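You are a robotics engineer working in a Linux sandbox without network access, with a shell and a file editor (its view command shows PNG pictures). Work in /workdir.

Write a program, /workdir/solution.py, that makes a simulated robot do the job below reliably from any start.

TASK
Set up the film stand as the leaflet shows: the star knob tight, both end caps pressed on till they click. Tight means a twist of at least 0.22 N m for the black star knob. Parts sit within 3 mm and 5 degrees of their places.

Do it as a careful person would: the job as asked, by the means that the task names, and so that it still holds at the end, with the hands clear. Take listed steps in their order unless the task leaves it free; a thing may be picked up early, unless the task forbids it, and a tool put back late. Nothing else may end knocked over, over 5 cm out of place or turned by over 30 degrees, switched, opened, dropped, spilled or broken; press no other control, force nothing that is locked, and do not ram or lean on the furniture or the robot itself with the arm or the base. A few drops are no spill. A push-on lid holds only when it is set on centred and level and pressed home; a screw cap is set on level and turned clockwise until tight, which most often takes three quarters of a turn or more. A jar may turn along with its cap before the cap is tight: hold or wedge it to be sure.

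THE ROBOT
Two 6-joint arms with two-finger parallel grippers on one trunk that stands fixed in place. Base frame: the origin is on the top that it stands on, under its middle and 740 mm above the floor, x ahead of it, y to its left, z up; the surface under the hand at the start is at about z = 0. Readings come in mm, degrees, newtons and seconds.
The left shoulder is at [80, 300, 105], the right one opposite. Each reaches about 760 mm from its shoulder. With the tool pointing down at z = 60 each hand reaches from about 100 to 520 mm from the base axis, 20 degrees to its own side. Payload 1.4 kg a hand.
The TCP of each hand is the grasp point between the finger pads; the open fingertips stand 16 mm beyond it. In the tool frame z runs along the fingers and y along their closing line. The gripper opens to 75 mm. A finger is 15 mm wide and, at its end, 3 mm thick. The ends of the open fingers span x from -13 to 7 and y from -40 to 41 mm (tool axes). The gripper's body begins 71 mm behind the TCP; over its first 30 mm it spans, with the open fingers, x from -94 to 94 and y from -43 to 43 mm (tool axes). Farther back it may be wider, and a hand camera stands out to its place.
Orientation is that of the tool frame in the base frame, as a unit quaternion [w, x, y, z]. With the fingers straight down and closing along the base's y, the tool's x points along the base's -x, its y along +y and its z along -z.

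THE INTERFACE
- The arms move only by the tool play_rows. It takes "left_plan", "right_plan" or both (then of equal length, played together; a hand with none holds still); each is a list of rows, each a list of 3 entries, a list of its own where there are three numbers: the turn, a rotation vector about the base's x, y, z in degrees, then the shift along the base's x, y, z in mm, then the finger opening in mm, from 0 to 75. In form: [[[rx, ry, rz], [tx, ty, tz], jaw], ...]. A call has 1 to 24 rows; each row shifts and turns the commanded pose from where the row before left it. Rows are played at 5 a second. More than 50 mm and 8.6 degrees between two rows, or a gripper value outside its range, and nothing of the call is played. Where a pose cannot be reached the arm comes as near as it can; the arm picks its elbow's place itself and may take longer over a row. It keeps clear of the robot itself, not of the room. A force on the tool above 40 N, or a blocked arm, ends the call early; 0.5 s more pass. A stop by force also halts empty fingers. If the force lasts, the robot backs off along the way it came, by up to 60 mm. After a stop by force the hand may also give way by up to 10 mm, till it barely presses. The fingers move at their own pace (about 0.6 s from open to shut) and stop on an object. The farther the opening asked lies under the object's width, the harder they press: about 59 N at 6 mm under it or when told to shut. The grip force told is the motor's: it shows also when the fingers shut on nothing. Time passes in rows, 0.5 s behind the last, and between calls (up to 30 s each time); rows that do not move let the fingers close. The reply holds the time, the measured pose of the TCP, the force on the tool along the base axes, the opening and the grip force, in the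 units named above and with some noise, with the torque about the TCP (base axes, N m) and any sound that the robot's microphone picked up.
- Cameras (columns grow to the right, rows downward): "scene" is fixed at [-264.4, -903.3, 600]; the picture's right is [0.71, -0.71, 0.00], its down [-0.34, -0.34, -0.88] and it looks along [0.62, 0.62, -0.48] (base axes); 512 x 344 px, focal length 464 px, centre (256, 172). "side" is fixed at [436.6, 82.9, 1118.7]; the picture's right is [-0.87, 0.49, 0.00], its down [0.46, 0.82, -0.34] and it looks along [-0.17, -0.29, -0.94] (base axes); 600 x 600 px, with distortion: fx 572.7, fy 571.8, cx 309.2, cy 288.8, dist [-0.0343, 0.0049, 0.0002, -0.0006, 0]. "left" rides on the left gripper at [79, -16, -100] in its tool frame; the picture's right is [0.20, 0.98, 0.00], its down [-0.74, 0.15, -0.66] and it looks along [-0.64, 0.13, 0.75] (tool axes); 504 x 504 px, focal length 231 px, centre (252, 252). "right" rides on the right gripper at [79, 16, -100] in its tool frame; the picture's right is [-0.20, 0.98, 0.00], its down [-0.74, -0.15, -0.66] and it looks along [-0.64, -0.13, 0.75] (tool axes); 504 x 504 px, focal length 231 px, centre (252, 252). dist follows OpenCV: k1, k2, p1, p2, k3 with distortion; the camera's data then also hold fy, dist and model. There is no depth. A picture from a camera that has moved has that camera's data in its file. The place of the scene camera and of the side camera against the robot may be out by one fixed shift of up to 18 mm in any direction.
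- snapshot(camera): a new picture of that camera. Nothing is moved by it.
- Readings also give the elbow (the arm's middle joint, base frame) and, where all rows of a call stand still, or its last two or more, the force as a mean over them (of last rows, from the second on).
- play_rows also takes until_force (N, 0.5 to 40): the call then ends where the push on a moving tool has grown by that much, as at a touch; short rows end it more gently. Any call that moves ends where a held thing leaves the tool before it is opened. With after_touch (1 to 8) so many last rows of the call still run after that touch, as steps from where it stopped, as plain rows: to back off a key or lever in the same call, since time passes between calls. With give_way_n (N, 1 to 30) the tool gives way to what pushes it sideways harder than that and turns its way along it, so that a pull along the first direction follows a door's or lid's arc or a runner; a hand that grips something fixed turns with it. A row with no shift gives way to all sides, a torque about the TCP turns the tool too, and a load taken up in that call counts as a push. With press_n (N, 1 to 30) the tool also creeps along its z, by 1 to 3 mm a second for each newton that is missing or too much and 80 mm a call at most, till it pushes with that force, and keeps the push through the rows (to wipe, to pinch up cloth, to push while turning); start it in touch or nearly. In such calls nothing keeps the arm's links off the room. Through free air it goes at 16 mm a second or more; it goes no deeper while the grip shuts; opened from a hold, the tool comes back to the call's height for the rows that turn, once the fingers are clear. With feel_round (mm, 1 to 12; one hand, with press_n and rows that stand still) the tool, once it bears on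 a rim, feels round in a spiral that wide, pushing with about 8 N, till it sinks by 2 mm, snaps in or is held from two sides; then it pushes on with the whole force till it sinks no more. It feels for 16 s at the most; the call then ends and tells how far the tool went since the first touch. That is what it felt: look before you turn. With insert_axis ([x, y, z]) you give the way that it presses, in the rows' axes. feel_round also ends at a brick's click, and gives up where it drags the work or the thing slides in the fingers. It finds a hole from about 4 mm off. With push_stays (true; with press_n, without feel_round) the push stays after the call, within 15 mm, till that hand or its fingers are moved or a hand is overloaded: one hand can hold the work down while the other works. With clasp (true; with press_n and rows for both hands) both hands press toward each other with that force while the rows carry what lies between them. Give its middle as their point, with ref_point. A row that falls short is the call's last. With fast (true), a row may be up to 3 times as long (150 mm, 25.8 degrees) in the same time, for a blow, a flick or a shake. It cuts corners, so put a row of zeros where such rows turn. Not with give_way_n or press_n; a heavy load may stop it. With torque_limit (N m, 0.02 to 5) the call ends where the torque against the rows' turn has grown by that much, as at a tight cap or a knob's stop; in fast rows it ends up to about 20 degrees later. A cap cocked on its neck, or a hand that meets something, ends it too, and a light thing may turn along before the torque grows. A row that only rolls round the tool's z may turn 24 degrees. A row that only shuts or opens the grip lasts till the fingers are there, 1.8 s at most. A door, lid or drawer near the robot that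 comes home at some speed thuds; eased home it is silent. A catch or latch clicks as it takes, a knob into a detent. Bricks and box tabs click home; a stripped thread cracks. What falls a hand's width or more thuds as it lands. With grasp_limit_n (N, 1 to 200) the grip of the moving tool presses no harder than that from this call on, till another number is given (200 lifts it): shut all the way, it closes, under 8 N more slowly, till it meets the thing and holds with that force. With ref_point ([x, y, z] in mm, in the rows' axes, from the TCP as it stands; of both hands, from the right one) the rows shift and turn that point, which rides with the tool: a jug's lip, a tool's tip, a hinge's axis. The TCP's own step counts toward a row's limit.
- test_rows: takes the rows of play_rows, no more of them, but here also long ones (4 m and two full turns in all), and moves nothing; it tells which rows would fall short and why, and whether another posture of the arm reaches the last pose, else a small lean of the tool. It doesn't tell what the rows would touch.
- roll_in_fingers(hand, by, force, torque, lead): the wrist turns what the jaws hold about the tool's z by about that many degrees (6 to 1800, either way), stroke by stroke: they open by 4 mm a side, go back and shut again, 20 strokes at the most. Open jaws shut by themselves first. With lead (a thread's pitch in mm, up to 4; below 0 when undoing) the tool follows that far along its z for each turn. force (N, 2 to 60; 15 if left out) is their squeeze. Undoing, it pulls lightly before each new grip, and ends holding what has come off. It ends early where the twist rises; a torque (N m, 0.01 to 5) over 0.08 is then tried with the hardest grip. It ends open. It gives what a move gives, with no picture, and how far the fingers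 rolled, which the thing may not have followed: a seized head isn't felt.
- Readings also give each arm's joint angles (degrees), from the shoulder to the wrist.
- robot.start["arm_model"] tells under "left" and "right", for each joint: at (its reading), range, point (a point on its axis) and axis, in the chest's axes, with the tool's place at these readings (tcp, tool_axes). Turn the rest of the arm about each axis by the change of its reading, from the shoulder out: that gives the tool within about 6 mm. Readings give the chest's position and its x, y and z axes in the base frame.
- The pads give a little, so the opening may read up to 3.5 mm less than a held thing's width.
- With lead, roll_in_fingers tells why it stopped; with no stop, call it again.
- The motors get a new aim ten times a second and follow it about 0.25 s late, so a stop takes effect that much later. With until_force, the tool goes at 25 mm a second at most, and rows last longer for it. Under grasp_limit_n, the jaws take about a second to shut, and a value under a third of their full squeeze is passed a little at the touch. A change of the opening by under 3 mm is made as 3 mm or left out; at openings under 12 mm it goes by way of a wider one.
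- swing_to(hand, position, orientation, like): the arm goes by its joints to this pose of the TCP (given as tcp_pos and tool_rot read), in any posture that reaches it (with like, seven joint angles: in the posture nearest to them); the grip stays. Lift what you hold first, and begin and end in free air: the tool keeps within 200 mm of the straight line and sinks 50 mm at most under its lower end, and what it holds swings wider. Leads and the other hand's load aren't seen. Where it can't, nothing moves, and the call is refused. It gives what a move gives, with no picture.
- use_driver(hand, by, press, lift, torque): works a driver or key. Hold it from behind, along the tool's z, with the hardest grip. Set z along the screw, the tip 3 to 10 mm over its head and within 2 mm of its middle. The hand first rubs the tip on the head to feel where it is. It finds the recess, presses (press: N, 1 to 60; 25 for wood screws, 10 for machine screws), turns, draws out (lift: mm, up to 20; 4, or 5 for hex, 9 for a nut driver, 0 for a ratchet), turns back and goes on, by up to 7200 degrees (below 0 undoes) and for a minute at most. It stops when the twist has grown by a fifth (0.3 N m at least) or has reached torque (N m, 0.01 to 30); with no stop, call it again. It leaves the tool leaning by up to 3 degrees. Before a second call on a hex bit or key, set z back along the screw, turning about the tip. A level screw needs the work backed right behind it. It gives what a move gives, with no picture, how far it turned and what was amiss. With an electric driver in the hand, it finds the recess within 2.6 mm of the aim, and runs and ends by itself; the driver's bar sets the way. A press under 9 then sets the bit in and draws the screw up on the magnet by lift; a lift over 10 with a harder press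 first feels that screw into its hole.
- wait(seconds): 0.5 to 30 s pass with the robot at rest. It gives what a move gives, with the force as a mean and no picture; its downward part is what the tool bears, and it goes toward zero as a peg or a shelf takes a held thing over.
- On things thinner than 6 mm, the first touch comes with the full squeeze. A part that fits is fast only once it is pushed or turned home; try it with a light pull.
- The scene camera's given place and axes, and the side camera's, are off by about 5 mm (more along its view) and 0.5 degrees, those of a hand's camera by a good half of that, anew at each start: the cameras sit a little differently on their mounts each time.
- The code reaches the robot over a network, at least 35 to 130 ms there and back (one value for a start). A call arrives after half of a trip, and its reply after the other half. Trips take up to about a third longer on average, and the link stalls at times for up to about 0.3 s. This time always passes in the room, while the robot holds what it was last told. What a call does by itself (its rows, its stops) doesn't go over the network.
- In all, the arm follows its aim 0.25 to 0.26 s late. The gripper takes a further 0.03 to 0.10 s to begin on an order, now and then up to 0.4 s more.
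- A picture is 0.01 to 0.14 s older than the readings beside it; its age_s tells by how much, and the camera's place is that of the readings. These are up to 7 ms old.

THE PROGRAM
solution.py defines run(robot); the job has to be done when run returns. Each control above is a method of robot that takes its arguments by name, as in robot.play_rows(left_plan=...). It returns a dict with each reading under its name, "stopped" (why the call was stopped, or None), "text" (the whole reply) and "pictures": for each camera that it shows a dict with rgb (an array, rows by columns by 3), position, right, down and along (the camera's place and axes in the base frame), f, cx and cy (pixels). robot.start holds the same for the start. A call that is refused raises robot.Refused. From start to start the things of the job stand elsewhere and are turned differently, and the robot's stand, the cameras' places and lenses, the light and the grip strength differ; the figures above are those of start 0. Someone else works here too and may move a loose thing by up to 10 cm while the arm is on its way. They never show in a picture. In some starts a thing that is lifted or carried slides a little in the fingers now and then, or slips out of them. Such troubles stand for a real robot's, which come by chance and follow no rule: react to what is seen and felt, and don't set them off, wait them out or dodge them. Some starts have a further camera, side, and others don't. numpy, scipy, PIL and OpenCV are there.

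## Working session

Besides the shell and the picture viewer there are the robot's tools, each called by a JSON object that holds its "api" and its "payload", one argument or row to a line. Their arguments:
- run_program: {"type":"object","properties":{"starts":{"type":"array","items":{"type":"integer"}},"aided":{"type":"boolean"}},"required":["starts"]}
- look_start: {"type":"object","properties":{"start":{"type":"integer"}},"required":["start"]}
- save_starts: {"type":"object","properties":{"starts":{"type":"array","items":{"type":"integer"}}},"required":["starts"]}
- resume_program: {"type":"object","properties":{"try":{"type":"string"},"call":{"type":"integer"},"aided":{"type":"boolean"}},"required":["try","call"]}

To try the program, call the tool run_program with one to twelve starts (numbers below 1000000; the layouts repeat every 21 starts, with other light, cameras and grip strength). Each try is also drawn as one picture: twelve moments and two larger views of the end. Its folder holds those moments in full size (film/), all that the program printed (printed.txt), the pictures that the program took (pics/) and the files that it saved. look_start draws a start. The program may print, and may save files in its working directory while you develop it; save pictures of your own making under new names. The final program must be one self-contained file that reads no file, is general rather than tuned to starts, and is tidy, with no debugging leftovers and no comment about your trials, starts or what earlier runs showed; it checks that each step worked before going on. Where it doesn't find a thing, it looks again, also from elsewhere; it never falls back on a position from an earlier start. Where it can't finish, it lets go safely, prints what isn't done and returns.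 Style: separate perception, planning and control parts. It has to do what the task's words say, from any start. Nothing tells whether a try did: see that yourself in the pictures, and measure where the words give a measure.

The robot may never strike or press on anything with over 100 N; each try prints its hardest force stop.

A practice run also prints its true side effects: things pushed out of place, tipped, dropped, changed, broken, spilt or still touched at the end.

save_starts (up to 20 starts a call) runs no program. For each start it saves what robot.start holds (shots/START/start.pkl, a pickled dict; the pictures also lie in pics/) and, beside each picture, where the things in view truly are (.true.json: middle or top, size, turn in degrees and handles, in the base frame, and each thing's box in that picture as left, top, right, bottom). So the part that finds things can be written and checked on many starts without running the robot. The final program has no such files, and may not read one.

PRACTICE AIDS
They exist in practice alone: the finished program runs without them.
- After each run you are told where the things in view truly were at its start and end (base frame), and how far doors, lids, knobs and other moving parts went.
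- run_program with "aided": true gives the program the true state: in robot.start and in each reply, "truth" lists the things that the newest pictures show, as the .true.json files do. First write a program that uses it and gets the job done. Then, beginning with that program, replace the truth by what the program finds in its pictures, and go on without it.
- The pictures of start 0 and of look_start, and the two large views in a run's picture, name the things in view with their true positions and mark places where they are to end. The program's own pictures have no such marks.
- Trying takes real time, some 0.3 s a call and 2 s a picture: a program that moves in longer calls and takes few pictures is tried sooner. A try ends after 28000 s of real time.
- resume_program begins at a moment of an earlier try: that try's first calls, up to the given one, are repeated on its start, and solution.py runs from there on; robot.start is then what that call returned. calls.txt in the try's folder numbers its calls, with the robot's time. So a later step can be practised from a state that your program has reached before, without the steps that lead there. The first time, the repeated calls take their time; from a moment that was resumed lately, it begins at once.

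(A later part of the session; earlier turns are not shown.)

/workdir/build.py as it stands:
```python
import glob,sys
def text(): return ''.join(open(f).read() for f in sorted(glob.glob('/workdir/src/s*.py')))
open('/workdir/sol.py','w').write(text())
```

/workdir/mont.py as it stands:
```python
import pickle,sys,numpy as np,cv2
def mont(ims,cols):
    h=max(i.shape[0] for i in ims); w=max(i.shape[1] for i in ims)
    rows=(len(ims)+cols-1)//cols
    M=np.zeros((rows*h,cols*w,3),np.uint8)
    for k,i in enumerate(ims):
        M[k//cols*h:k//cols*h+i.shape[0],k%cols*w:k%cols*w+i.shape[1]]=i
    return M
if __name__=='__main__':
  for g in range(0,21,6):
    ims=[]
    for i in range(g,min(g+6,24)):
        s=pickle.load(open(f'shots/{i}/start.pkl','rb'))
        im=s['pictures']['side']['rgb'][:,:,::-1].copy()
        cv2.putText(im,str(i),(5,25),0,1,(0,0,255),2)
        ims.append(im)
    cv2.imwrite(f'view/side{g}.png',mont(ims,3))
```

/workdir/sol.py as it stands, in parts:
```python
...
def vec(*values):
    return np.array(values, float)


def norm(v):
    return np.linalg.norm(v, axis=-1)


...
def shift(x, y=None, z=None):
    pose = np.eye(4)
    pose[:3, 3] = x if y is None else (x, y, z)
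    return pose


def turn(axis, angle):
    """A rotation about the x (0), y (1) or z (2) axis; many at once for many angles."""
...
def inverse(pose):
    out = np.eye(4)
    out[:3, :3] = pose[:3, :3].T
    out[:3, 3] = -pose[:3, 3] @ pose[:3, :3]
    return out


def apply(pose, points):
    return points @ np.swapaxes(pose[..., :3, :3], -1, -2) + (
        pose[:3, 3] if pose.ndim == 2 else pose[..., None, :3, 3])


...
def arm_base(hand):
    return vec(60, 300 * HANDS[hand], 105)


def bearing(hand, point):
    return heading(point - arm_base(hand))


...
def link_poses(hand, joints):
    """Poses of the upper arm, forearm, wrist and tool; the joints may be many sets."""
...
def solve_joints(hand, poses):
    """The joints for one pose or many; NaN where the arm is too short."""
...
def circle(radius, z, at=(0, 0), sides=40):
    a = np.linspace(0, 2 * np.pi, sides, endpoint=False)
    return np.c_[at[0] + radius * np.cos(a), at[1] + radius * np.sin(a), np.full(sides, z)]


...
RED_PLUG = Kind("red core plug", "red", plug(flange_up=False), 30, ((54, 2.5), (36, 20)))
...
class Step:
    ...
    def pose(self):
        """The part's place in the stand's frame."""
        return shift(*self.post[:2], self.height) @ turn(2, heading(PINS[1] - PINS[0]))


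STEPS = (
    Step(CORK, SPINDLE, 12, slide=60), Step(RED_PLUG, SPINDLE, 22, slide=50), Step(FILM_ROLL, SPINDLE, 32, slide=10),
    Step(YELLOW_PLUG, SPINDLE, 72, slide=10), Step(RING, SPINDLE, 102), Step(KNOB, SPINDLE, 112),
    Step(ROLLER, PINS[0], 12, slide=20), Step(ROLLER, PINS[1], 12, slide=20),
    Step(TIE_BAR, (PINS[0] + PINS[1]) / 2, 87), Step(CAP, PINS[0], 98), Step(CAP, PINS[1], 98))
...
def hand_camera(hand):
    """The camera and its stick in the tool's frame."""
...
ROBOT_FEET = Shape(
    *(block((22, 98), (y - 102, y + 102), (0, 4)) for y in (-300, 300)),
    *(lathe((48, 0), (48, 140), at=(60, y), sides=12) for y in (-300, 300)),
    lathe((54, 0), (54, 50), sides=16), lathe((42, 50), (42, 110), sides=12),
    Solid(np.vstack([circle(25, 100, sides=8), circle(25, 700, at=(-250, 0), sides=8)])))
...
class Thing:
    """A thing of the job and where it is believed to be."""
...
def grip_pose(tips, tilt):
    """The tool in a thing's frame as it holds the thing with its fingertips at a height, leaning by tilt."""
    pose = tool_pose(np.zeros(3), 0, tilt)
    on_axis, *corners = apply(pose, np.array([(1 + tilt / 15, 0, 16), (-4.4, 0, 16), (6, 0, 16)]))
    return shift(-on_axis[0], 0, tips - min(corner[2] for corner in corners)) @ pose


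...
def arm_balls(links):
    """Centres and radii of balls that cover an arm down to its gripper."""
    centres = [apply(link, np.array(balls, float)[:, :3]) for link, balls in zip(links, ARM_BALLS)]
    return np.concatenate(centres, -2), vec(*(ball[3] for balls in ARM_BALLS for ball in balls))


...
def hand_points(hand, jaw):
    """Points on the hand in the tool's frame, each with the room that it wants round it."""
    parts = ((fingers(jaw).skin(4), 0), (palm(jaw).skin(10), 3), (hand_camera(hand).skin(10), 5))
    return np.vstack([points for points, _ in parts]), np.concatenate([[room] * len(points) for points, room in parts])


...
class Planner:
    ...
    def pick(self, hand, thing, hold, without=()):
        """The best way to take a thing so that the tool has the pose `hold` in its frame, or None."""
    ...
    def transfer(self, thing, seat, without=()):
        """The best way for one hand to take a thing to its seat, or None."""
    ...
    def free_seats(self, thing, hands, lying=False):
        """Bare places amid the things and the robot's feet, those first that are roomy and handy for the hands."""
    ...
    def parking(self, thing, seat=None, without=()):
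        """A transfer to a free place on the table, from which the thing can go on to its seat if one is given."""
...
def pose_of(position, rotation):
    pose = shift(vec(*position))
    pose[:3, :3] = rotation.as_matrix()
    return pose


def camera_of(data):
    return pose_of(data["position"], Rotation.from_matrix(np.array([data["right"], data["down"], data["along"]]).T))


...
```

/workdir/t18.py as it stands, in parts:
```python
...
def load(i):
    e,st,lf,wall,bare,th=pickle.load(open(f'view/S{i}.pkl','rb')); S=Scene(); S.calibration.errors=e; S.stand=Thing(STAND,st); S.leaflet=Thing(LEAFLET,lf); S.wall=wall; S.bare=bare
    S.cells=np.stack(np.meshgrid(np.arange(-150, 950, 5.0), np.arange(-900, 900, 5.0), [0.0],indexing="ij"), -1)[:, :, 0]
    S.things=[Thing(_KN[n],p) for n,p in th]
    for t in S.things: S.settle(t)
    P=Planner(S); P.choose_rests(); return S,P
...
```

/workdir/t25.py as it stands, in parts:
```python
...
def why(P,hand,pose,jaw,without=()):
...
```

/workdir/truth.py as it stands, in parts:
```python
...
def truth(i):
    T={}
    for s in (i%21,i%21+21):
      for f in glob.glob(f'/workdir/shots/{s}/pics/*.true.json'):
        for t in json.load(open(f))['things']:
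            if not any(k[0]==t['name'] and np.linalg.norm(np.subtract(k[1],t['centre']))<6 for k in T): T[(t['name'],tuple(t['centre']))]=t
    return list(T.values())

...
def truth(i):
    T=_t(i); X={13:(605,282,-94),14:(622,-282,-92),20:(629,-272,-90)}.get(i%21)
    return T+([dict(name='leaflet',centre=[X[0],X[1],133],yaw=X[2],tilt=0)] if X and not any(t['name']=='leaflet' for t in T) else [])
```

```bash
cd /workdir && cat hooks.py t18.py t25.py all.sh mk.sh lg.sh ed.py; cat t23.py
```

```text
# ---- development hooks
import pickle as _pk, time as _t, traceback as _tb
np.set_printoptions(suppress=True, precision=2, linewidth=200)
_F = None; _PICS = []; _R = {}
def L(*a):
    print(f"[{_R.get('n',0)} {_R.get('t',0):.0f}s]", *a, file=_F, flush=True)
class _Robot:
    def __init__(s, r): s.r, s.start, s.Refused = r, r.start, r.Refused; _R['n'] = 0
    def __getattr__(s, n):
        def f(**k):
            r = getattr(s.r, n)(**k); _R['n'] += 1; _R['t'] = r.get('time_s', _R.get('t', 0))
            if 'truth' in r: _R['truth'] = r['truth']
            if n == 'play_rows':
                h = 'left' if 'left_plan' in k else 'right'; rows = k[h + '_plan']
                odd = [l[:150] for l in r['text'].split('\n') if not l.startswith(('time_s', 'left_', 'right_', 'chest', 'truth')) and 'joints allow' not in l]
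                o = {a: b for a, b in k.items() if 'plan' not in a and a != 'insert_axis'}
                if odd or o or _R.get('v'): L('ODD' if odd else '  ', h[0], len(rows), np.sum([x[1] for x in rows], 0).round(1), o, r[h + '_tcp_pos'], 'F', r[h + '_ft_force'], 'M', r[h + '_moment'], 'w', r[h + '_gripper_width'], odd)
            return r
        return f
def _wrap(cls, name, after):
    old = getattr(cls, name)
    def f(self, *a, **k):
        r = old(self, *a, **k); after(self, r, *a, **k); return r
    setattr(cls, name, f)
def _keep(tag, picture, view, thing_kind, pose, fit=None):
    same = next((d['jpg'] for d in _PICS[-14:] if d['id'] == id(picture) and (d['joints'] == picture.joints).all()), None)
    _PICS.append(dict(n=_R.get('n', 0), id=id(picture), tag=tag, hand=picture.hand, jpg=cv2.imencode('.png', picture.rgb)[1] if same is None else same, f=picture.focal, c=picture.centre, joints=picture.joints, jaw=picture.jaw, camera=view, kind=thing_kind.name, pose=pose))
def _obs(S, r, p, t, *a, **k):
    _keep('obs', p, S.calibration.camera(p), t.kind, r.pose if r else t.pose, r)
    if S.wall: L('obs', t.kind.name, r and f's{r.support:.2f} sh{r.share:.2f} {r.pose[:3, 3].round(1)}', t.place.round(1))
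_wrap(Scene, 'observe', _obs)
def _sl(S, r, p, kind, pose):
    T = S.calibration.tool(p.hand, p.joints); _keep('load', p, S.calibration.camera(p), kind, r.pose if r else T @ pose)
    if r: L('load', kind.name, f's{r.support:.2f} sh{r.share:.2f}', 'shift', difference(inverse(T) @ r.pose, pose).round(1), 'at', apply(inverse(S.stand.pose), r.pose[:3, 3]))
    else: L('load NOT SEEN')
_wrap(Scene, 'see_load', _sl)
def _ck(S, r, p, t, cov, h=0):
    if cov[2, 2] > 4:
        _keep('check', p, S.calibration.camera(p), t.kind, r.pose if r else t.pose); L('seat', h, t.kind.name, r and f's{r.support:.2f} sh{r.share:.2f} n{r.count} {(r.pose[:3, 3] - t.place).round(1)}')
    elif r and r.share > .7 and (r.support < .5 or norm(r.pose[:3, 3] - t.place) > 4):
        _keep('review', p, S.calibration.camera(p), t.kind, r.pose); L('review', t.kind.name, f's{r.support:.2f} tint{r.tint:.2f} {(r.pose[:3, 3] - t.place).round(1)}')
_wrap(Scene, 'check', _ck)
_wrap(Scene, 'lose', lambda S, r, t, w: L('LOSE', t.kind.name, w))
_wrap(Scene, 'find_parts', lambda S, r, *a: L('parts', len(S.things), [k.name for k in S.missing()], 'last', S.things[-1].kind.name, S.things[-1].place, f'q{S.things[-1].quality:.2f}'))
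def _la(J, r, *a):
    _keep('look', r, J.calibration.camera(r), STAND, J.scene.stand.pose); L('look', r.hand, r.joints.round())
_wrap(Job, 'look_at', _la)
_wrap(Planner, 'next_transfer', lambda P, r, t, s: L('PLAN', r and f'{r.thing.kind.name} {r.thing.place} {r.hand} tilt {angle_between(r.place.pose[:3, 2], -UP):.0f} cost {r.cost:.1f} lift {r.place.away[2]:.0f}/{r.seat.rise:.0f} back {norm(r.pick.away[:2]):.0f}' + ('' if r.seat is s else f' PARK {r.seat.pose[:3, 3]}')))
_wrap(Arm, 'grip', lambda A, r, jaw, **k: jaw == 0 and L('grip', A.width))
_wrap(Job, 'sunk', lambda J, r, a, s, seated: L('sunk', round(r, 1), difference(a.tool, seated)[:2]))
_si = Setback.__init__
Setback.__init__ = lambda s, *a: (_si(s, *a), L('SETBACK', *a))[0]
_KN = {k.name: k for k in LOOSE_KINDS + (STAND, LEAFLET)}
def save_state(J, tag, **extra):
    S = J.scene; C = S.calibration
    T = [S.stand, S.leaflet] + S.things + [a.load.thing for a in J.arms.values() if a.load]
    T += [t for t in C.things if t not in T]
    d = dict(T=[(t.kind.name, t.pose, t.quality, t.fitted) for t in T], n=len(S.things), tracked=[T.index(t) for t in C.things], cov=C.cov, errors=C.errors, traces=S.traces,
             tones=S.tones, wall=S.wall, bare=np.packbits(S.bare), arms={h: (a.mount, a.jaw, a.load and (T.index(a.load.thing), a.load.pose, a.load.width), a.reading, a.width, {k: a.lens[k] for k in ('f', 'cx', 'cy')}) for h, a in J.arms.items()}, extra=extra)
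    _pk.dump(d, open(f"state{_R['n']}.pkl", 'wb')); L('STATE', tag)
def load_state(robot, path, n=None):
    import glob; d = _pk.load(open(glob.glob(path)[0], 'rb')); init = Arm.__init__
    def fake(a, robot, hand, cal):
        a.robot, a.hand, a.calibration, a.clicked = robot, hand, cal, False; a.mount, a.jaw, a.load, a.reading, a.width, a.lens = d['arms'][hand]
        a.lens['rgb'] = np.zeros((504, 504, 3), np.uint8); a.joints = solve_joints(hand, a.reading)
        if robot.start and 'left_tcp_pos' in robot.start: a.read(robot.start)
    Arm.__init__ = fake; J = Job(robot); Arm.__init__ = init; S = J.scene; C = S.calibration
    T = [Thing(_KN[n], p, q, f) for n, p, q, f in d['T']]; S.stand, S.leaflet, S.things = T[0], T[1], T[2:2 + d['n']]
    C.things, C.cov, C.errors = [T[i] for i in d['tracked']], d['cov'], d['errors']; S.tones, S.wall, S.traces = d['tones'], d['wall'], d['traces']
    S.cells = np.stack(np.meshgrid(np.arange(-150, 950, 5.0), np.arange(-900, 900, 5.0), [0.0], indexing="ij"), -1)[:, :, 0]
    S.bare = np.unpackbits(d['bare'])[:S.cells[..., 0].size].reshape(S.cells.shape[:2]).astype(bool)
    for a in J.arms.values():
        if a.load: a.load = Load(T[a.load[0]], a.load[1], a.width)
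    J.planner.choose_rests()
    _R['n'] = n or int(path.split('state')[-1][:-4])
    return J, d['extra']
def go_on(robot, path):
    J, _ = load_state(robot, path); k = sum(t.fitted for t in J.scene.things)
    for step in STEPS[k:]: J.insist(step)
    J.withdraw()
_wrap(Job, 'survey', lambda J, r: save_state(J, 'survey'))
_wrap(Job, 'fit', lambda J, r, s: save_state(J, 'fitted ' + s.kind.name))
_wrap(Job, 'take', lambda J, r, a, t, *b: save_state(J, 'taken ' + t.kind.name))
_wrap(Job, 'recover', lambda J, r: save_state(J, 'recovered'))
_run = run
def run(robot):
    global _F
    _F = open('log.txt', 'w'); t = _t.time(); _PICS.clear()
    try: _run(_Robot(robot))
    except Exception: L(_tb.format_exc()); print(_tb.format_exc()[-150:])
    _pk.dump(_PICS, open('pics.pkl', 'wb')); L('real', _t.time() - t); _F.close()
from off import *
import time, itertools
L=lambda *a:None
def load(i):
    e,st,lf,wall,bare,th=pickle.load(open(f'view/S{i}.pkl','rb')); S=Scene(); S.calibration.errors=e; S.stand=Thing(STAND,st); S.leaflet=Thing(LEAFLET,lf); S.wall=wall; S.bare=bare
    S.cells=np.stack(np.meshgrid(np.arange(-150, 950, 5.0), np.arange(-900, 900, 5.0), [0.0],indexing="ij"), -1)[:, :, 0]
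    S.things=[Thing(_KN[n],p) for n,p in th]
    for t in S.things: S.settle(t)
    P=Planner(S); P.choose_rests(); return S,P
import off; off.L=L; _KN=off._KN
def plan(S,P,steps=STEPS):
    o=''; at=dict(P.rests)
    for step in steps:
        se=Seat(S.stand.pose@step.pose,step.depth+11,step.slide,120*(step.kind is KNOB),32)
        for _ in range(5):
            T=[t for t in S.things if t.kind is step.kind and not t.fitted]
            if not T: o+=' none'; break
            w=P.next_transfer(T,se)
            if not w: o+=f' FAIL({step.kind.name})'; T[0].pose=se.pose; T[0].fitted=True; break
            t=w.thing; h=w.hand; C=S.calibration
            a=C.joints(h,shift(w.pick.away)@w.pick.pose,-1); b=C.joints(h,shift(w.place.away)@w.place.pose,-1)
            r1=P.route(h,at[h],a,t.kind.opening); S.things.remove(t)
            r2=P.route(h,a,b,t.kind.grips[0][0],Load(t,inverse(w.pick.pose)@t.pose,0)); S.things.append(t)
            at=dict(P.rests); at[h]=b
            nm={'white guide roller':'rlr'}.get(t.kind.name,t.kind.name.split()[-1][:3])
            o+=f' {nm}{"" if w.seat is se else ">"}{h[0]}{angle_between(w.place.pose[:3,2],-UP):.0f}'+(f':{w.cost:.0f}' if w.cost>11 else '')+('b' if w.pick.away[0] else '')+('' if r1 and r2 else f' NOROUTE{int(not r1)}{int(not r2)}')
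            t.pose=w.seat.pose
            if w.seat is se: t.fitted=True; break
    return o
if __name__=='__main__':
  for i in map(int,sys.argv[1:]):
    S,P=load(i); t0=time.time(); print(i,[int(r[0]) for r in P.rests.values()],plan(S,P),f'{time.time()-t0:.0f}s',flush=True)
from t18 import *
def why(P,hand,pose,jaw,without=()):
    S=P.scene; q=S.calibration.joints(hand,pose,margin=-50)
    if not np.isfinite(q).all(): return 'short'
    links=S.calibration.links(hand,q[None]); local,wanted=hand_points(hand,round(jaw)); c,r=arm_balls(links)
    pts=np.concatenate([apply(links[3],local),c[:,4:]],1); w=np.r_[wanted,r[4:]+5]
    out={'table':(pts[0,:,2]-w).min(),'other':P.gaps_to_other_arm(hand,pts,w)[0],'own':(norm(pts[:,:len(local),None]-c[:,None,:4])-r[:4]).min()-5,'feet':(ROBOT_FEET.distance(pts[0])-w).min(),'leaf':(LEAFLET_BULK.distance(apply(inverse(S.leaflet.pose),pts[0]))-w).min()}
    for t in [S.stand]+S.things:
        if t not in without: out[t.kind.name.split()[-1]]=min(out.get(t.kind.name.split()[-1],99),(t.kind.shape.distance(apply(inverse(t.pose),pts[0]))-w).min())
    return q.round().astype(int).tolist(),{k:round(float(v)) for k,v in out.items() if v<12}
if __name__=='__main__':
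    S,P=load(19); t=next(t for t in S.things if t.kind is RED_PLUG); print(S.calibration.errors['left'].round(1))
    for tilt in (49,52,55,58): print(tilt,why(P,'left',t.pose@turn(2,0)@grip_pose(20,tilt),71,[t]), heading(t.pose[:,0]))
    for i,k in ((7,CORK),(9,TIE_BAR)):
        S,P=load(i); t=next(t for t in S.things if t.kind is k)
        if i==9: S.things=[x for x in S.things if x.kind in (TIE_BAR,CAP,HOLDER)]
        print(i,t.place,heading(t.pose[:,0]))
        for h in HANDS:
          for tilt in (0,8,24,40):
            o=P.pick(h,t,grip_pose(2.5,tilt))
            if o: print(h,tilt,round(o.cost,1),o.away.round(),[why(P,h,shift(o.away*s)@o.pose,k.opening,[t]) for s in (0,1,2,3)])
        for yaw in range(0,360,30): print(yaw,why(P,'left',shift(t.place)@turn(2,yaw if i==7 else heading(t.pose[:,0])+180*(yaw>0))@grip_pose(2.5,0),k.opening,[t])) if i==7 or yaw<60 else 0
export OMP_NUM_THREADS=1 OPENBLAS_NUM_THREADS=1; python build.py; (python -W ignore $1 0 1 2 3 4 5 6 7 8 9 10 > o1 2>&1 & sleep 1; python -W ignore $1 11 12 13 14 15 16 17 18 19 20 >o2 2>&1; wait); cat o1 o2
cd /workdir; python build.py; cat sol.py $1 hooks.py > solution.py; python -c "import solution"
cut -c1-${2:-200} $(ls -d /workdir/runs/$1*/ | head -1)log.txt | grep -v "^  *File\|^    [a-z~^]\|^  *[~^]"
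def sub(path, a, b):
    path='/workdir/src/'+{'1':'s1_geometry','2':'s2_models','3':'s3_vision','4':'s4_scene','5':'s5_planning','6':'s6_control','7':'s7_task','h':'../hooks'}[path]+'.py'
    s=open(path).read(); assert s.count(a)==1, (path,s.count(a),a); open(path,'w').write(s.replace(a,b))
def between(path, a, b, new):
    p='/workdir/src/'+{'1':'s1_geometry','2':'s2_models','3':'s3_vision','4':'s4_scene','5':'s5_planning','6':'s6_control','7':'s7_task','h':'../hooks'}[path]+'.py'
    s=open(p).read(); assert s.count(a)==1,(s.count(a),a); i=s.index(a); j=len(s) if b is None else s.index(b,i+1); open(p,'w').write(s[:i]+new+s[j:])
from t18 import *
COL={'brown':(60,110,170),'red':(0,0,220),'yellow':(0,210,230),'dusky':(50,50,50),'black':(0,0,0),'pale':(160,160,160),'green':(0,160,0),'blue':(220,120,40),'paper':(180,200,200)}
def plot(S,tag='',k=.45):
    im=np.full((int(950*k),int(1500*k),3),255,np.uint8); px=lambda p:np.c_[(750-p[:,1])*k,(830-p[:,0])*k].astype(np.int32)
    c=px(S.cells[S.bare][::3]); c=c[(c>=0).all(1)&(c[:,0]<im.shape[1])&(c[:,1]<im.shape[0])]; im[c[:,1],c[:,0]]=(190,230,190)
    for sh,po,co in [(ROBOT_FEET,np.eye(4),(90,90,90)),(LEAFLET_BULK,S.leaflet.pose,COL['paper'])]+[(t.kind.shape,t.pose,COL[t.kind.colour]) for t in [S.stand]+S.things]:
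        for s in sh.solids: h=cv2.convexHull(px(apply(po,s.corners))); cv2.fillPoly(im,[h],co); cv2.polylines(im,[h],True,(0,0,0))
    for h in HANDS:
        for r in (500,600,700): cv2.circle(im,tuple(px(arm_base(h)[None])[0].tolist()),int(r*k),(230,200,200))
    cv2.putText(im,tag,(5,20),0,.6,(0,0,255),2); return im
if __name__=='__main__':
    ims=[]
    for i in map(int,sys.argv[1:]):
        S,P=load(i); ims.append(plot(S,str(i)))
        print(i,[(t.kind.name.split()[-1],t.place.round().astype(int).tolist(),int(min(norm((t.place-arm_base(h))[:2]) for h in HANDS))) for t in S.things if min(norm((t.place-arm_base(h))[:2]) for h in HANDS)>600 or not t.upright])
    cv2.imwrite('view/a.png',mont(ims,2))
```

```bash
cd /workdir && python build.py && python -W ignore t23.py 7 9 10 19 && cat truth.py && python -c "
from truth import *
for i in (7,9,10,19):
    print(i)
    for t in truth(i): print('  ',t if isinstance(t,str) else {k:v for k,v in t.items() if k in ('name','middle','top','turn_deg','turn')})
" | cut -c1-150 | head -70
```

```text
7 []
9 [('plug', [650, 432, 0], 605)]
10 [('roller', [232, -253, 11], 178)]
19 [('plug', [753, 282, 0], 692), ('plug', [674, 459, 0], 633)]
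import json,glob,numpy as np
def truth(i):
    T={}
    for s in (i%21,i%21+21):
      for f in glob.glob(f'/workdir/shots/{s}/pics/*.true.json'):
        for t in json.load(open(f))['things']:
            if not any(k[0]==t['name'] and np.linalg.norm(np.subtract(k[1],t['centre']))<6 for k in T): T[(t['name'],tuple(t['centre']))]=t
    return list(T.values())

_t=truth
def truth(i):
    T=_t(i); X={13:(605,282,-94),14:(622,-282,-92),20:(629,-272,-90)}.get(i%21)
    return T+([dict(name='leaflet',centre=[X[0],X[1],133],yaw=X[2],tilt=0)] if X and not any(t['name']=='leaflet' for t in T) else [])
7
   {'name': 'cork brake disc'}
   {'name': 'red core plug'}
   {'name': 'black film roll'}
   {'name': 'yellow core plug'}
   {'name': 'steel pressure ring'}
   {'name': 'white guide roller'}
   {'name': 'white guide roller'}
   {'name': 'tie bar'}
   {'name': 'black star knob'}
   {'name': 'green end cap'}
   {'name': 'green end cap'}
   {'name': 'leaflet'}
   {'name': 'roller holder'}
9
   {'name': 'cork brake disc'}
   {'name': 'red core plug'}
   {'name': 'black film roll'}
   {'name': 'yellow core plug'}
   {'name': 'steel pressure ring'}
   {'name': 'white guide roller'}
   {'name': 'white guide roller'}
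   {'name': 'tie bar'}
   {'name': 'black star knob'}
   {'name': 'green end cap'}
   {'name': 'green end cap'}
   {'name': 'roller holder'}
   {'name': 'leaflet'}
10
   {'name': 'cork brake disc'}
   {'name': 'red core plug'}
   {'name': 'black film roll'}
   {'name': 'yellow core plug'}
   {'name': 'steel pressure ring'}
   {'name': 'white guide roller'}
   {'name': 'white guide roller'}
   {'name': 'tie bar'}
   {'name': 'black star knob'}
   {'name': 'green end cap'}
   {'name': 'green end cap'}
   {'name': 'roller holder'}
   {'name': 'leaflet'}
19
   {'name': 'cork brake disc'}
   {'name': 'red core plug'}
   {'name': 'black film roll'}
   {'name': 'yellow core plug'}
   {'name': 'steel pressure ring'}
   {'name': 'white guide roller'}
   {'name': 'white guide roller'}
   {'name': 'tie bar'}
   {'name': 'black star knob'}
   {'name': 'green end cap'}
   {'name': 'green end cap'}
   {'name': 'roller holder'}
   {'name': 'leaflet'}
```

View /workdir/view/a.png

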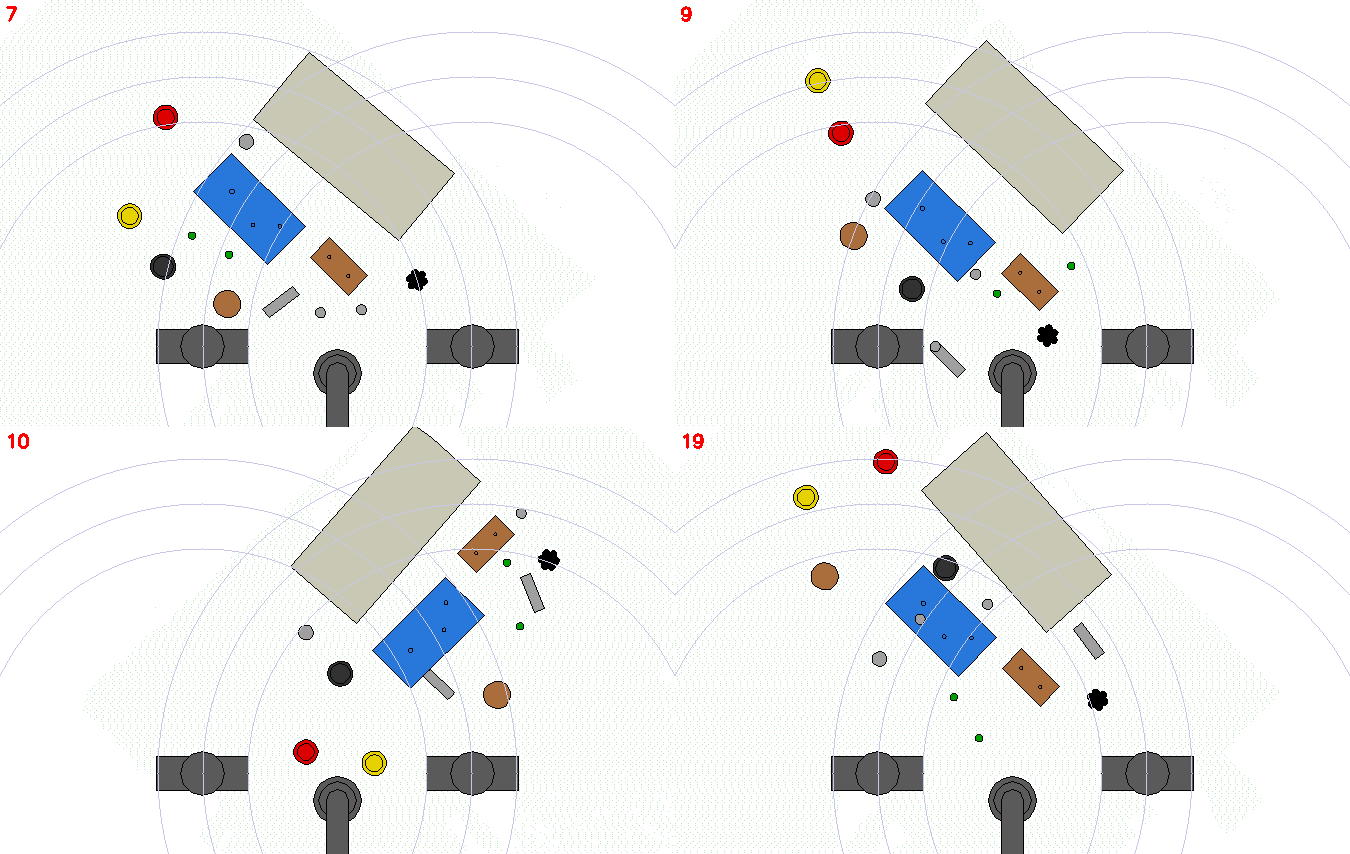

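```bash
cd /workdir && cat > t26.py <<'E'
from t25 import *
S,P=load(19); t=next(t for t in S.things if t.kind is RED_PLUG); print(S.calibration.errors['left'].round(1), t.place, [x['centre'] for x in truth(19) if 'red' in x['name']])
b=bearing('left',t.place)
for tips in (20,24):
 for tilt in (49,52,55,58,61):
  for dy in (0,):
    p=shift(t.place)@turn(2,b+dy)@grip_pose(tips,tilt)
    print(tips,tilt,dy,[why(P,'left',shift(s*vec(-45,0,50))@p,71,[t]) for s in (0,.3,1)])
E
python -W ignore t26.py; cat off.py; python - <<'E'
import pickle
d=pickle.load(open('/workdir/shots/19/start.pkl','rb'))
print([ (j['range']) for j in d['arm_model']['left']['joints']] if 'joints' in d['arm_model']['left'] else d['arm_model']['left'])
E
```

```text
# offline helpers with hooks: load states and pictures
import build, sys, glob, pickle, io
src=open('/workdir/sol.py').read()+open('/workdir/hooks.py').read()
exec(compile(src,'sol+hooks','exec'),globals())
_F=sys.stdout
from mont import mont
class Fake: start=None; Refused=Exception
def state(run,n): return load_state(Fake(),f'/workdir/runs/{run}*/state{n}.pkl')
def pics(run): return pickle.load(open(glob.glob(f'/workdir/runs/{run}*/pics.pkl')[0],'rb'))
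def pic(run,n):
    d=next(d for d in pics(run) if d['n']==n)
    return Picture(d['hand'],dict(rgb=cv2.imdecode(d['jpg'],1),f=d['f'],cx=d['c'][0]+.5,cy=d['c'][1]+.5),d['joints'],d['jaw'])
def draw(view,items,pad=14,size=600,whole=False):
    os_=[Outline(view,s,p,most=300) for s,p in items]; px=np.vstack([o.pixels for o in os_])
    if len(px)==0 or whole: lo,hi=np.zeros(2,int),np.array([503,503])
    else: lo=np.maximum(px.min(0)-pad,0).astype(int); hi=np.minimum(px.max(0)+pad,503).astype(int)
    k=size/max(hi-lo)
    c=cv2.resize((255*(view.picture.rgb[lo[1]:hi[1],lo[0]:hi[0],::-1]/255.)**.75).astype(np.uint8),None,fx=k,fy=k,interpolation=cv2.INTER_CUBIC)
    for o in os_:
        for p,ou in zip(o.pixels,o.outer): cv2.circle(c,tuple((((p-lo+.5)*k-.5)*16).astype(int).tolist()),14,(255,0,255) if ou else (255,255,0),-1,cv2.LINE_AA,4)
    return c
{'at': [0.27, 24.88, 0.0, 72.69, 82.15, 89.68, 0.49], 'range': [[-148.0, 173.0], [-88.0, 118.0], [0.0, 0.0], [2.0, 175.0], [-88.0, 88.0], [2.0, 178.0], [-118.0, 118.0]], 'point': [[60.0, 300.0, -40.9], [80.0, 299.9, 0.0], [80.0, 299.9, 0.0], [191.1, 299.4, 239.5], [441.8, 298.2, 266.8], [481.7, 298.0, 193.0], [442.4, 298.0, 157.5]], 'axis': [[0.0, 0.0, -1.0], [0.0046, 1.0, 0.0], [0.0, 0.0, 0.0], [0.0046, 1.0, 0.0], [0.0046, 1.0, 0.0], [1.0, -0.0046, 0.0051], [-0.0051, 0.0056, 1.0]], 'slides': [False, False, False, False, False, False, False], 'tcp': [399.0, 297.1, 26.3], 'tool_axes': [[-1.0, -0.0039, -0.005], [-0.0039, 1.0, -0.0056], [0.0051, -0.0056, -1.0]]}Traceback (most recent call last):
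  File "/workdir/t26.py", line 2, in <module>
    S,P=load(19); t=next(t for t in S.things if t.kind is RED_PLUG); print(S.calibration.errors['left'].round(1), t.place, [x['centre'] for x in truth(19) if 'red' in x['name']])
                                                                                                                                                 ^^^^^
NameError: name 'truth' is not defined
```

```bash
cd /workdir && sed -i '1a from truth import truth' t26.py && python -W ignore t26.py
```

```text
[-0.2 -0.4 -0.3  1.2  0.5 -2.   0.3 -0.7  3.  -0.7 -1.4 -0.1 -0.  -0.   0.2] [752.61 281.54   0.  ] [[751.0, 280.0, 15.0]]
20 49 0 ['short', ([-1, 68, 29, 34, -1, 2], {}), ([-1, 53, 49, 29, -1, 2], {})]
20 52 0 [([-1, 68, 33, 26, -1, 2], {'table': 9}), ([-1, 61, 43, 23, -1, 2], {}), ([-1, 49, 57, 21, -1, 2], {})]
20 55 0 [([-1, 63, 45, 16, -1, 2], {'table': 1}), ([-1, 58, 52, 15, -1, 2], {}), ([-1, 47, 64, 14, -1, 2], {})]
20 58 0 [([-1, 60, 53, 8, -1, 2], {'table': -8}), ([-1, 55, 59, 7, -1, 2], {'table': 7}), ([-1, 45, 70, 7, -1, 2], {})]
20 61 0 [([-1, 58, 60, 1, -1, 2], {'table': -16}), ([-1, 53, 65, 0, -1, 2], {'table': -1}), ([-1, 43, 75, 0, -1, 2], {})]
24 49 0 ['short', ([-1, 68, 27, 36, -1, 2], {}), ([-1, 53, 48, 30, -1, 2], {})]
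24 52 0 [([-1, 69, 32, 27, -1, 2], {}), ([-1, 61, 42, 24, -1, 2], {}), ([-1, 49, 56, 22, -1, 2], {})]
24 55 0 [([-1, 63, 44, 17, -1, 2], {'table': 5}), ([-1, 57, 52, 16, -1, 2], {}), ([-1, 47, 63, 15, -1, 2], {})]
24 58 0 [([-1, 60, 53, 9, -1, 2], {'table': -4}), ([-1, 55, 59, 8, -1, 2], {'table': 11}), ([-1, 44, 70, 8, -1, 2], {})]
24 61 0 [([-1, 58, 59, 2, -1, 2], {'table': -12}), ([-1, 53, 65, 1, -1, 2], {'table': 3}), ([-1, 43, 75, 1, -1, 2], {})]
```

```bash
cd /workdir && ls shots/9/pics shots/7/pics; python - <<'E'
import cv2,numpy as np
a=[cv2.resize(cv2.imread(f'/workdir/shots/{i}/pics/000_scene.png'),None,fx=1.6,fy=1.6,interpolation=cv2.INTER_CUBIC) for i in (7,9,10,19)]
cv2.imwrite('/workdir/view/a.png',np.vstack([np.hstack(a[:2]),np.hstack(a[2:])]))
E
```

```text
shots/7/pics:
000_left.json
000_left.png
000_left.true.json
000_right.json
000_right.png
000_right.true.json
000_scene.json
000_scene.png
000_scene.true.json
000_side.json
000_side.png
000_side.true.json

shots/9/pics:
000_left.json
000_left.png
000_left.true.json
000_right.json
000_right.png
000_right.true.json
000_scene.json
000_scene.png
000_scene.true.json
000_side.json
000_side.png
000_side.true.json
```

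View /workdir/view/a.png

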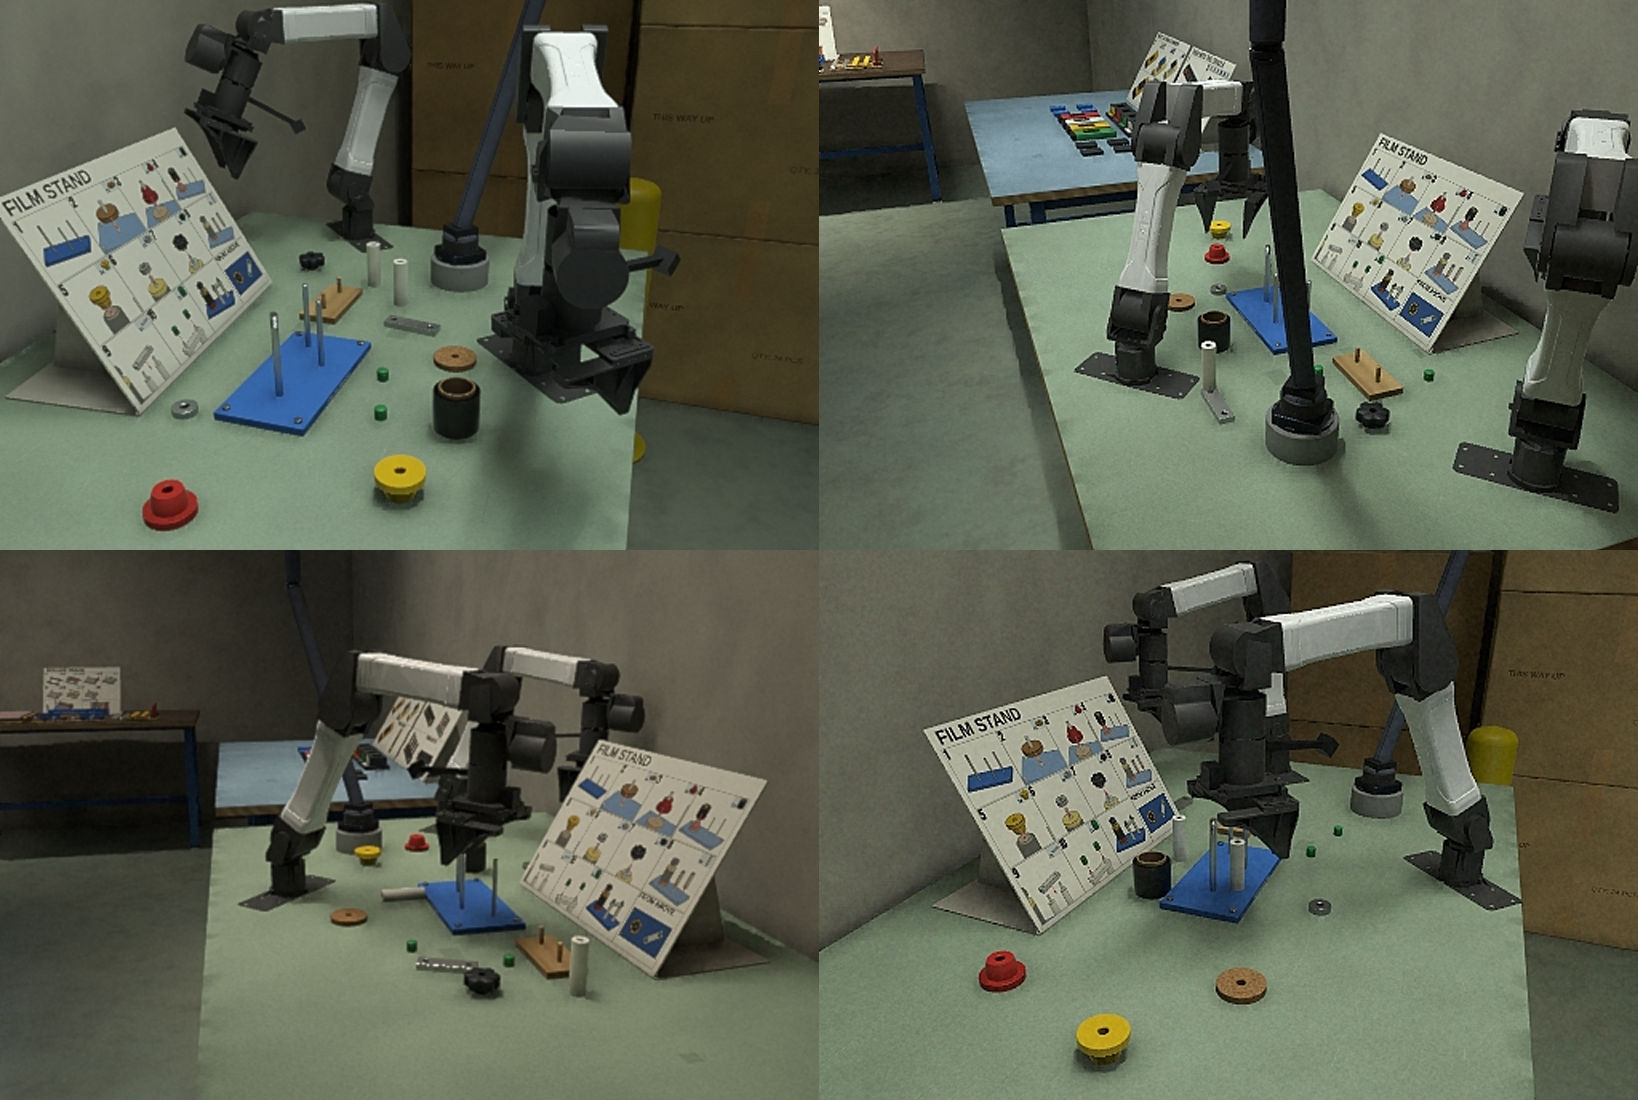

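```bash
cd /workdir && cat > t27.py <<'E'
from off import *
from truth import truth
print([t for t in truth(10) if 'roller' in t['name']]); print([t for t in truth(13) if 'guide' in t['name']])
ims=[]
for i,cam,h in ((9,'scene','left'),(9,'scene','right'),(19,'scene','left'),(10,'scene','right'),(7,'scene','right'),(0,'scene','right')):
    d=pickle.load(open(f'shots/{i}/start.pkl','rb')); p=d['pictures'][cam]; C=inverse(camera_of(p))
    px=lambda X:(lambda Y:Y[...,:2]/Y[...,2:]*p['f']+vec(p['cx'],p['cy']))(apply(C,X))
    w,x,y,z=d[h+'_tool_rot']; q=solve_joints(h,pose_of(d[h+'_tcp_pos'],Rotation.from_quat([x,y,z,w])))
    c,r=arm_balls(link_poses(h,q[None])); c=c[0]
    m=px(arm_base(h)[None]+vec(0,0,20))[0]; dist=apply(C,arm_base(h))[2]; R=170*p['f']/dist; k=270/R
    M=np.float32([[k,0,270-k*(m[0]-.5)],[0,k,270-k*(m[1]-.5)]]); im=cv2.warpAffine((255*(np.asarray(p['rgb'])[...,::-1]/255)**.55).astype(np.uint8),M,(540,540),flags=cv2.INTER_CUBIC)
    f=lambda X:((px(X)-m)*k+270).astype(np.int32)
    for cc,rr in zip(c[:4],r): cv2.circle(im,tuple(f(cc[None])[0].tolist()),int(rr*p['f']/apply(C,cc)[2]*k),(0,255,255),1)
    for s in ROBOT_FEET.solids: cv2.polylines(im,[cv2.convexHull(f(s.corners))],True,(255,0,255))
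    ims.append(im)
cv2.imwrite('view/a.png',mont(ims,3))
E
python -W ignore t27.py
```

```text
[{'name': 'white guide roller', 'centre': [257.0, -227.0, 11.0], 'size': [22.0, 22.0, 75.0], 'yaw': -45.0, 'tilt': 90, 'foot_top_z': [-5.0, 26.0], 'box': [281, 229, 316, 248]}, {'name': 'white guide roller', 'centre': [639.0, -408.0, 38.0], 'size': [22.0, 22.0, 75.0], 'yaw': 73.0, 'tilt': 0, 'foot_top_z': [0.0, 75.0], 'box': [304, 437, 316, 455]}, {'name': 'roller holder', 'centre': [569.0, -329.0, 20.0], 'size': [120.0, 60.0, 40.0], 'yaw': -45.0, 'tilt': 0, 'foot_top_z': [0.0, 40.0], 'box': [305, 378, 346, 427]}]
[{'name': 'white guide roller', 'centre': [350.0, -160.0, 38.0], 'size': [22.0, 22.0, 75.0], 'yaw': 111.0, 'tilt': 0, 'foot_top_z': [0.0, 75.0], 'box': [460, 224, 480, 244]}, {'name': 'white guide roller', 'centre': [363.0, 10.0, 11.0], 'size': [22.0, 22.0, 75.0], 'yaw': 109.0, 'tilt': 90, 'foot_top_z': [-3.0, 24.0], 'box': [381, 222, 403, 255]}]
```

View /workdir/view/a.png

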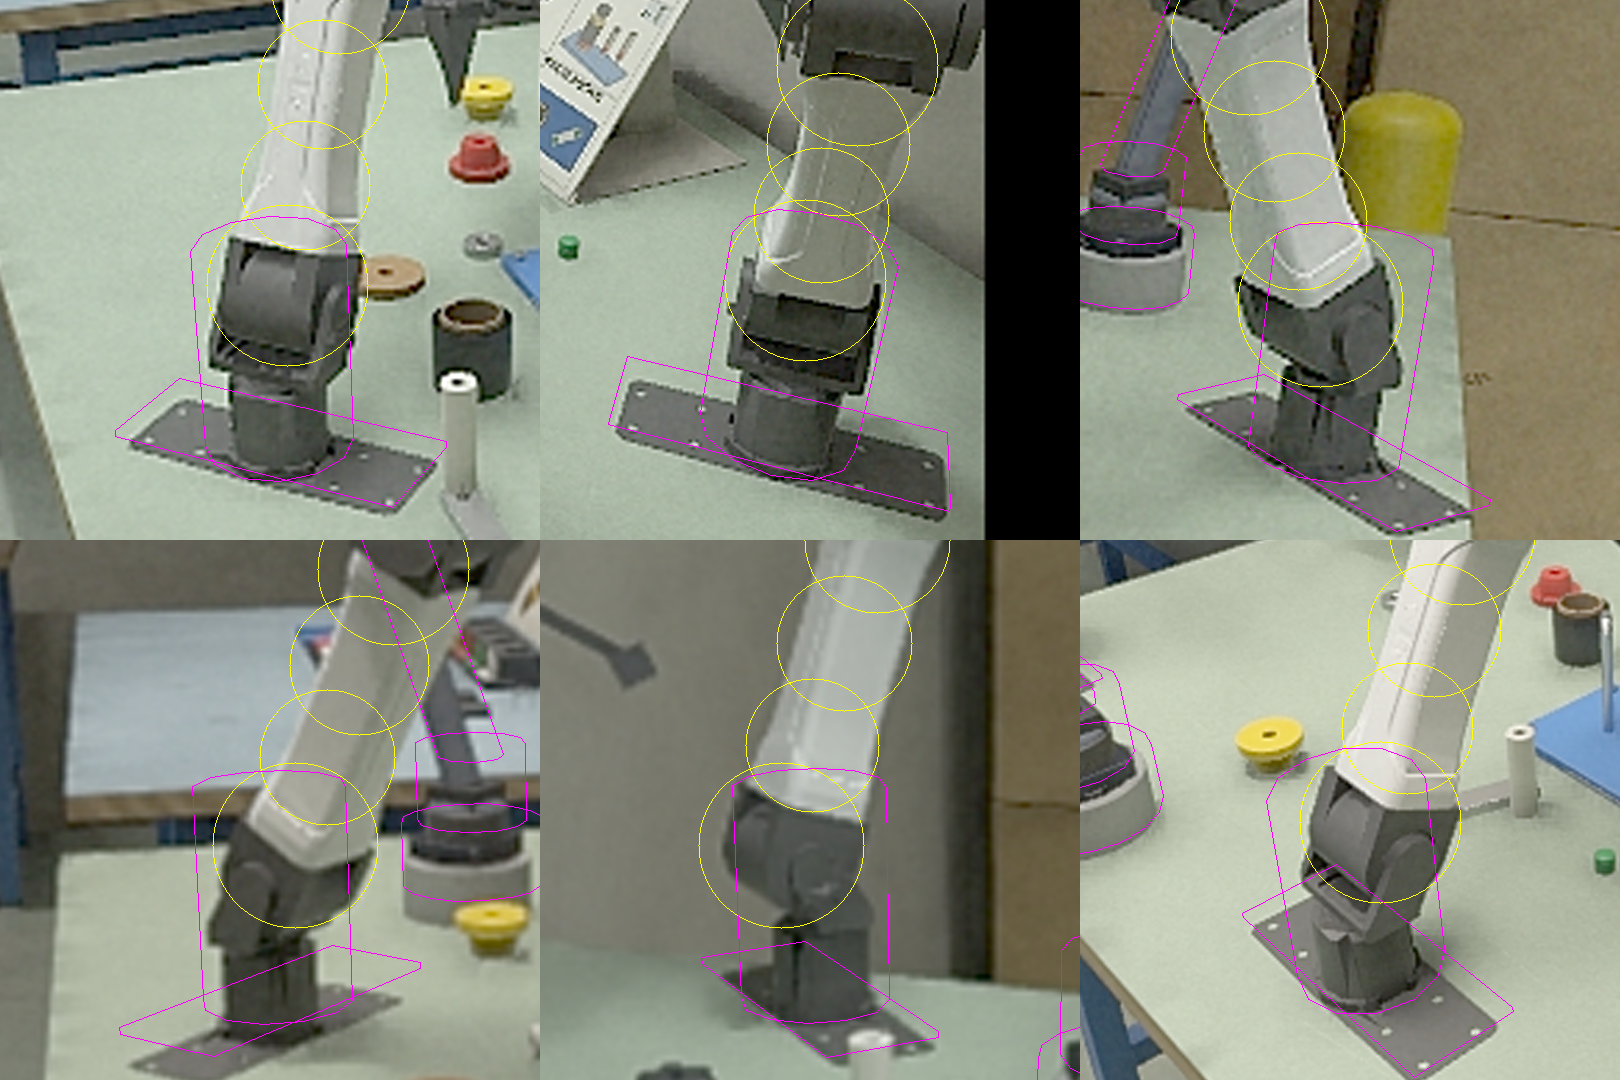

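```bash
cd /workdir && cat > t26.py <<'E'
from t25 import *
S,P=load(10)
for step in STEPS[:7]:
    t=next(t for t in S.things if t.kind is step.kind and not t.fitted and t.upright); t.pose=S.stand.pose@step.pose; t.fitted=True
t=next(t for t in S.things if not t.upright); print(t.pose.round(2))
for tilt in (90,105,120):
    o=P.pick('right',t,grip_pose(37.5,tilt)); print(tilt,o and (o.cost,o.away))
    for end in (t.pose,t.pose@shift(0,0,75)@turn(0,180)):
        ps=end@turn(2,np.arange(0,360,15))@grip_pose(37.5,tilt); ps=ps[(np.abs(ps[:,2,1])<.1)&(ps[:,2,2]<-.4)]
        for p in ps: print('   ',p[:3,3].round(),why(P,'right',p,39,[t]))
for stop in itertools.islice(P.free_seats(t,['right'],lying=True),6):
    print(stop.pose[:3,3].round(), bool(P.transfer(t,stop)), bool(P.parking(Thing(t.kind,stop.pose),None,(t,))))
E
python -W ignore t26.py
```

```text
[[   0.     -0.71    0.71  231.78]
 [   0.      0.71    0.71 -252.58]
 [  -1.      0.      0.     11.  ]
 [   0.      0.      0.      1.  ]]
90 None
    [ 262. -222.   27.] ([27, -2, 129, 49, -1, 17], {'table': 11, 'stand': -6, 'ring': -10, 'plug': -9, 'roll': -14, 'knob': -16})
    [ 254. -230.   27.] ([15, -24, 146, 54, -1, -151], {'table': 11, 'own': 9, 'stand': -4, 'ring': 0, 'plug': 10, 'knob': -14})
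105 None
    [ 259. -225.   29.] ([23, -17, 141, 39, 4, 21], {'table': 12, 'own': -12, 'ring': 3, 'plug': -3, 'roll': 6, 'knob': -1})
    [ 257. -227.   29.] ([23, -9, 135, 65, -7, -159], {'table': 12, 'stand': -4, 'ring': -7, 'plug': -9, 'roll': -6, 'knob': -14})
120 None
    [ 256. -228.   29.] ([16, -33, 152, 31, 13, 25], {'own': -18})
    [ 260. -224.   29.] ([27, 6, 123, 76, -11, -165], {'stand': -8, 'ring': -8, 'plug': -9, 'roll': -7, 'knob': -16})
[244.  25.  11.] False True
[302.  20.  11.] False True
[206.  70.  11.] False True
[243. -38.  11.] False True
[265.  85.  11.] False True
[323.  81.  11.] False True
```

```bash
cd /workdir && cat > t26.py <<'E'
from t25 import *
S,P=load(10); hand='right'
q=vec(23, -17, 141, 39, 4, 21)
links=S.calibration.links(hand,q[None]); local,wanted=hand_points(hand,39); c,r=arm_balls(links)
pts=apply(links[3],local)
d=(norm(pts[:,:,None]-c[:,None,:4])-r[:4])[0]; i,j=np.unravel_index(d.argmin(),d.shape); print(d.min(),local[i],pts[0,i],c[0,j],j, links[3][0].round(2))
print(hand_camera('right').corners.round())
E
python -W ignore t26.py
```

```text
-8.04611655931113 [ 105.28   38.25 -110.1 ] [ 139.27 -290.84  106.66] [  95.42 -292.07  103.98] 0 [[  -0.68   -0.71    0.18  257.64]
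 [  -0.69    0.7     0.18 -226.09]
 [  -0.25   -0.     -0.97   26.26]
 [   0.      0.      0.      1.  ]]
[[ 112.    7. -110.]
 [  94.    3.  -90.]
 [  88.    2. -131.]
 [  71.   -2. -111.]
 [ 105.   38. -110.]
 [  88.   35.  -90.]
 [  82.   33. -131.]
 [  64.   30. -111.]
 [ -20.   -7. -132.]
 [ -20.   -7. -118.]
 [ -20.    7. -132.]
 [ -20.    7. -118.]
 [  90.   12. -120.]
 [  90.   12. -106.]
 [  90.   26. -120.]
 [  90.   26. -106.]]
```

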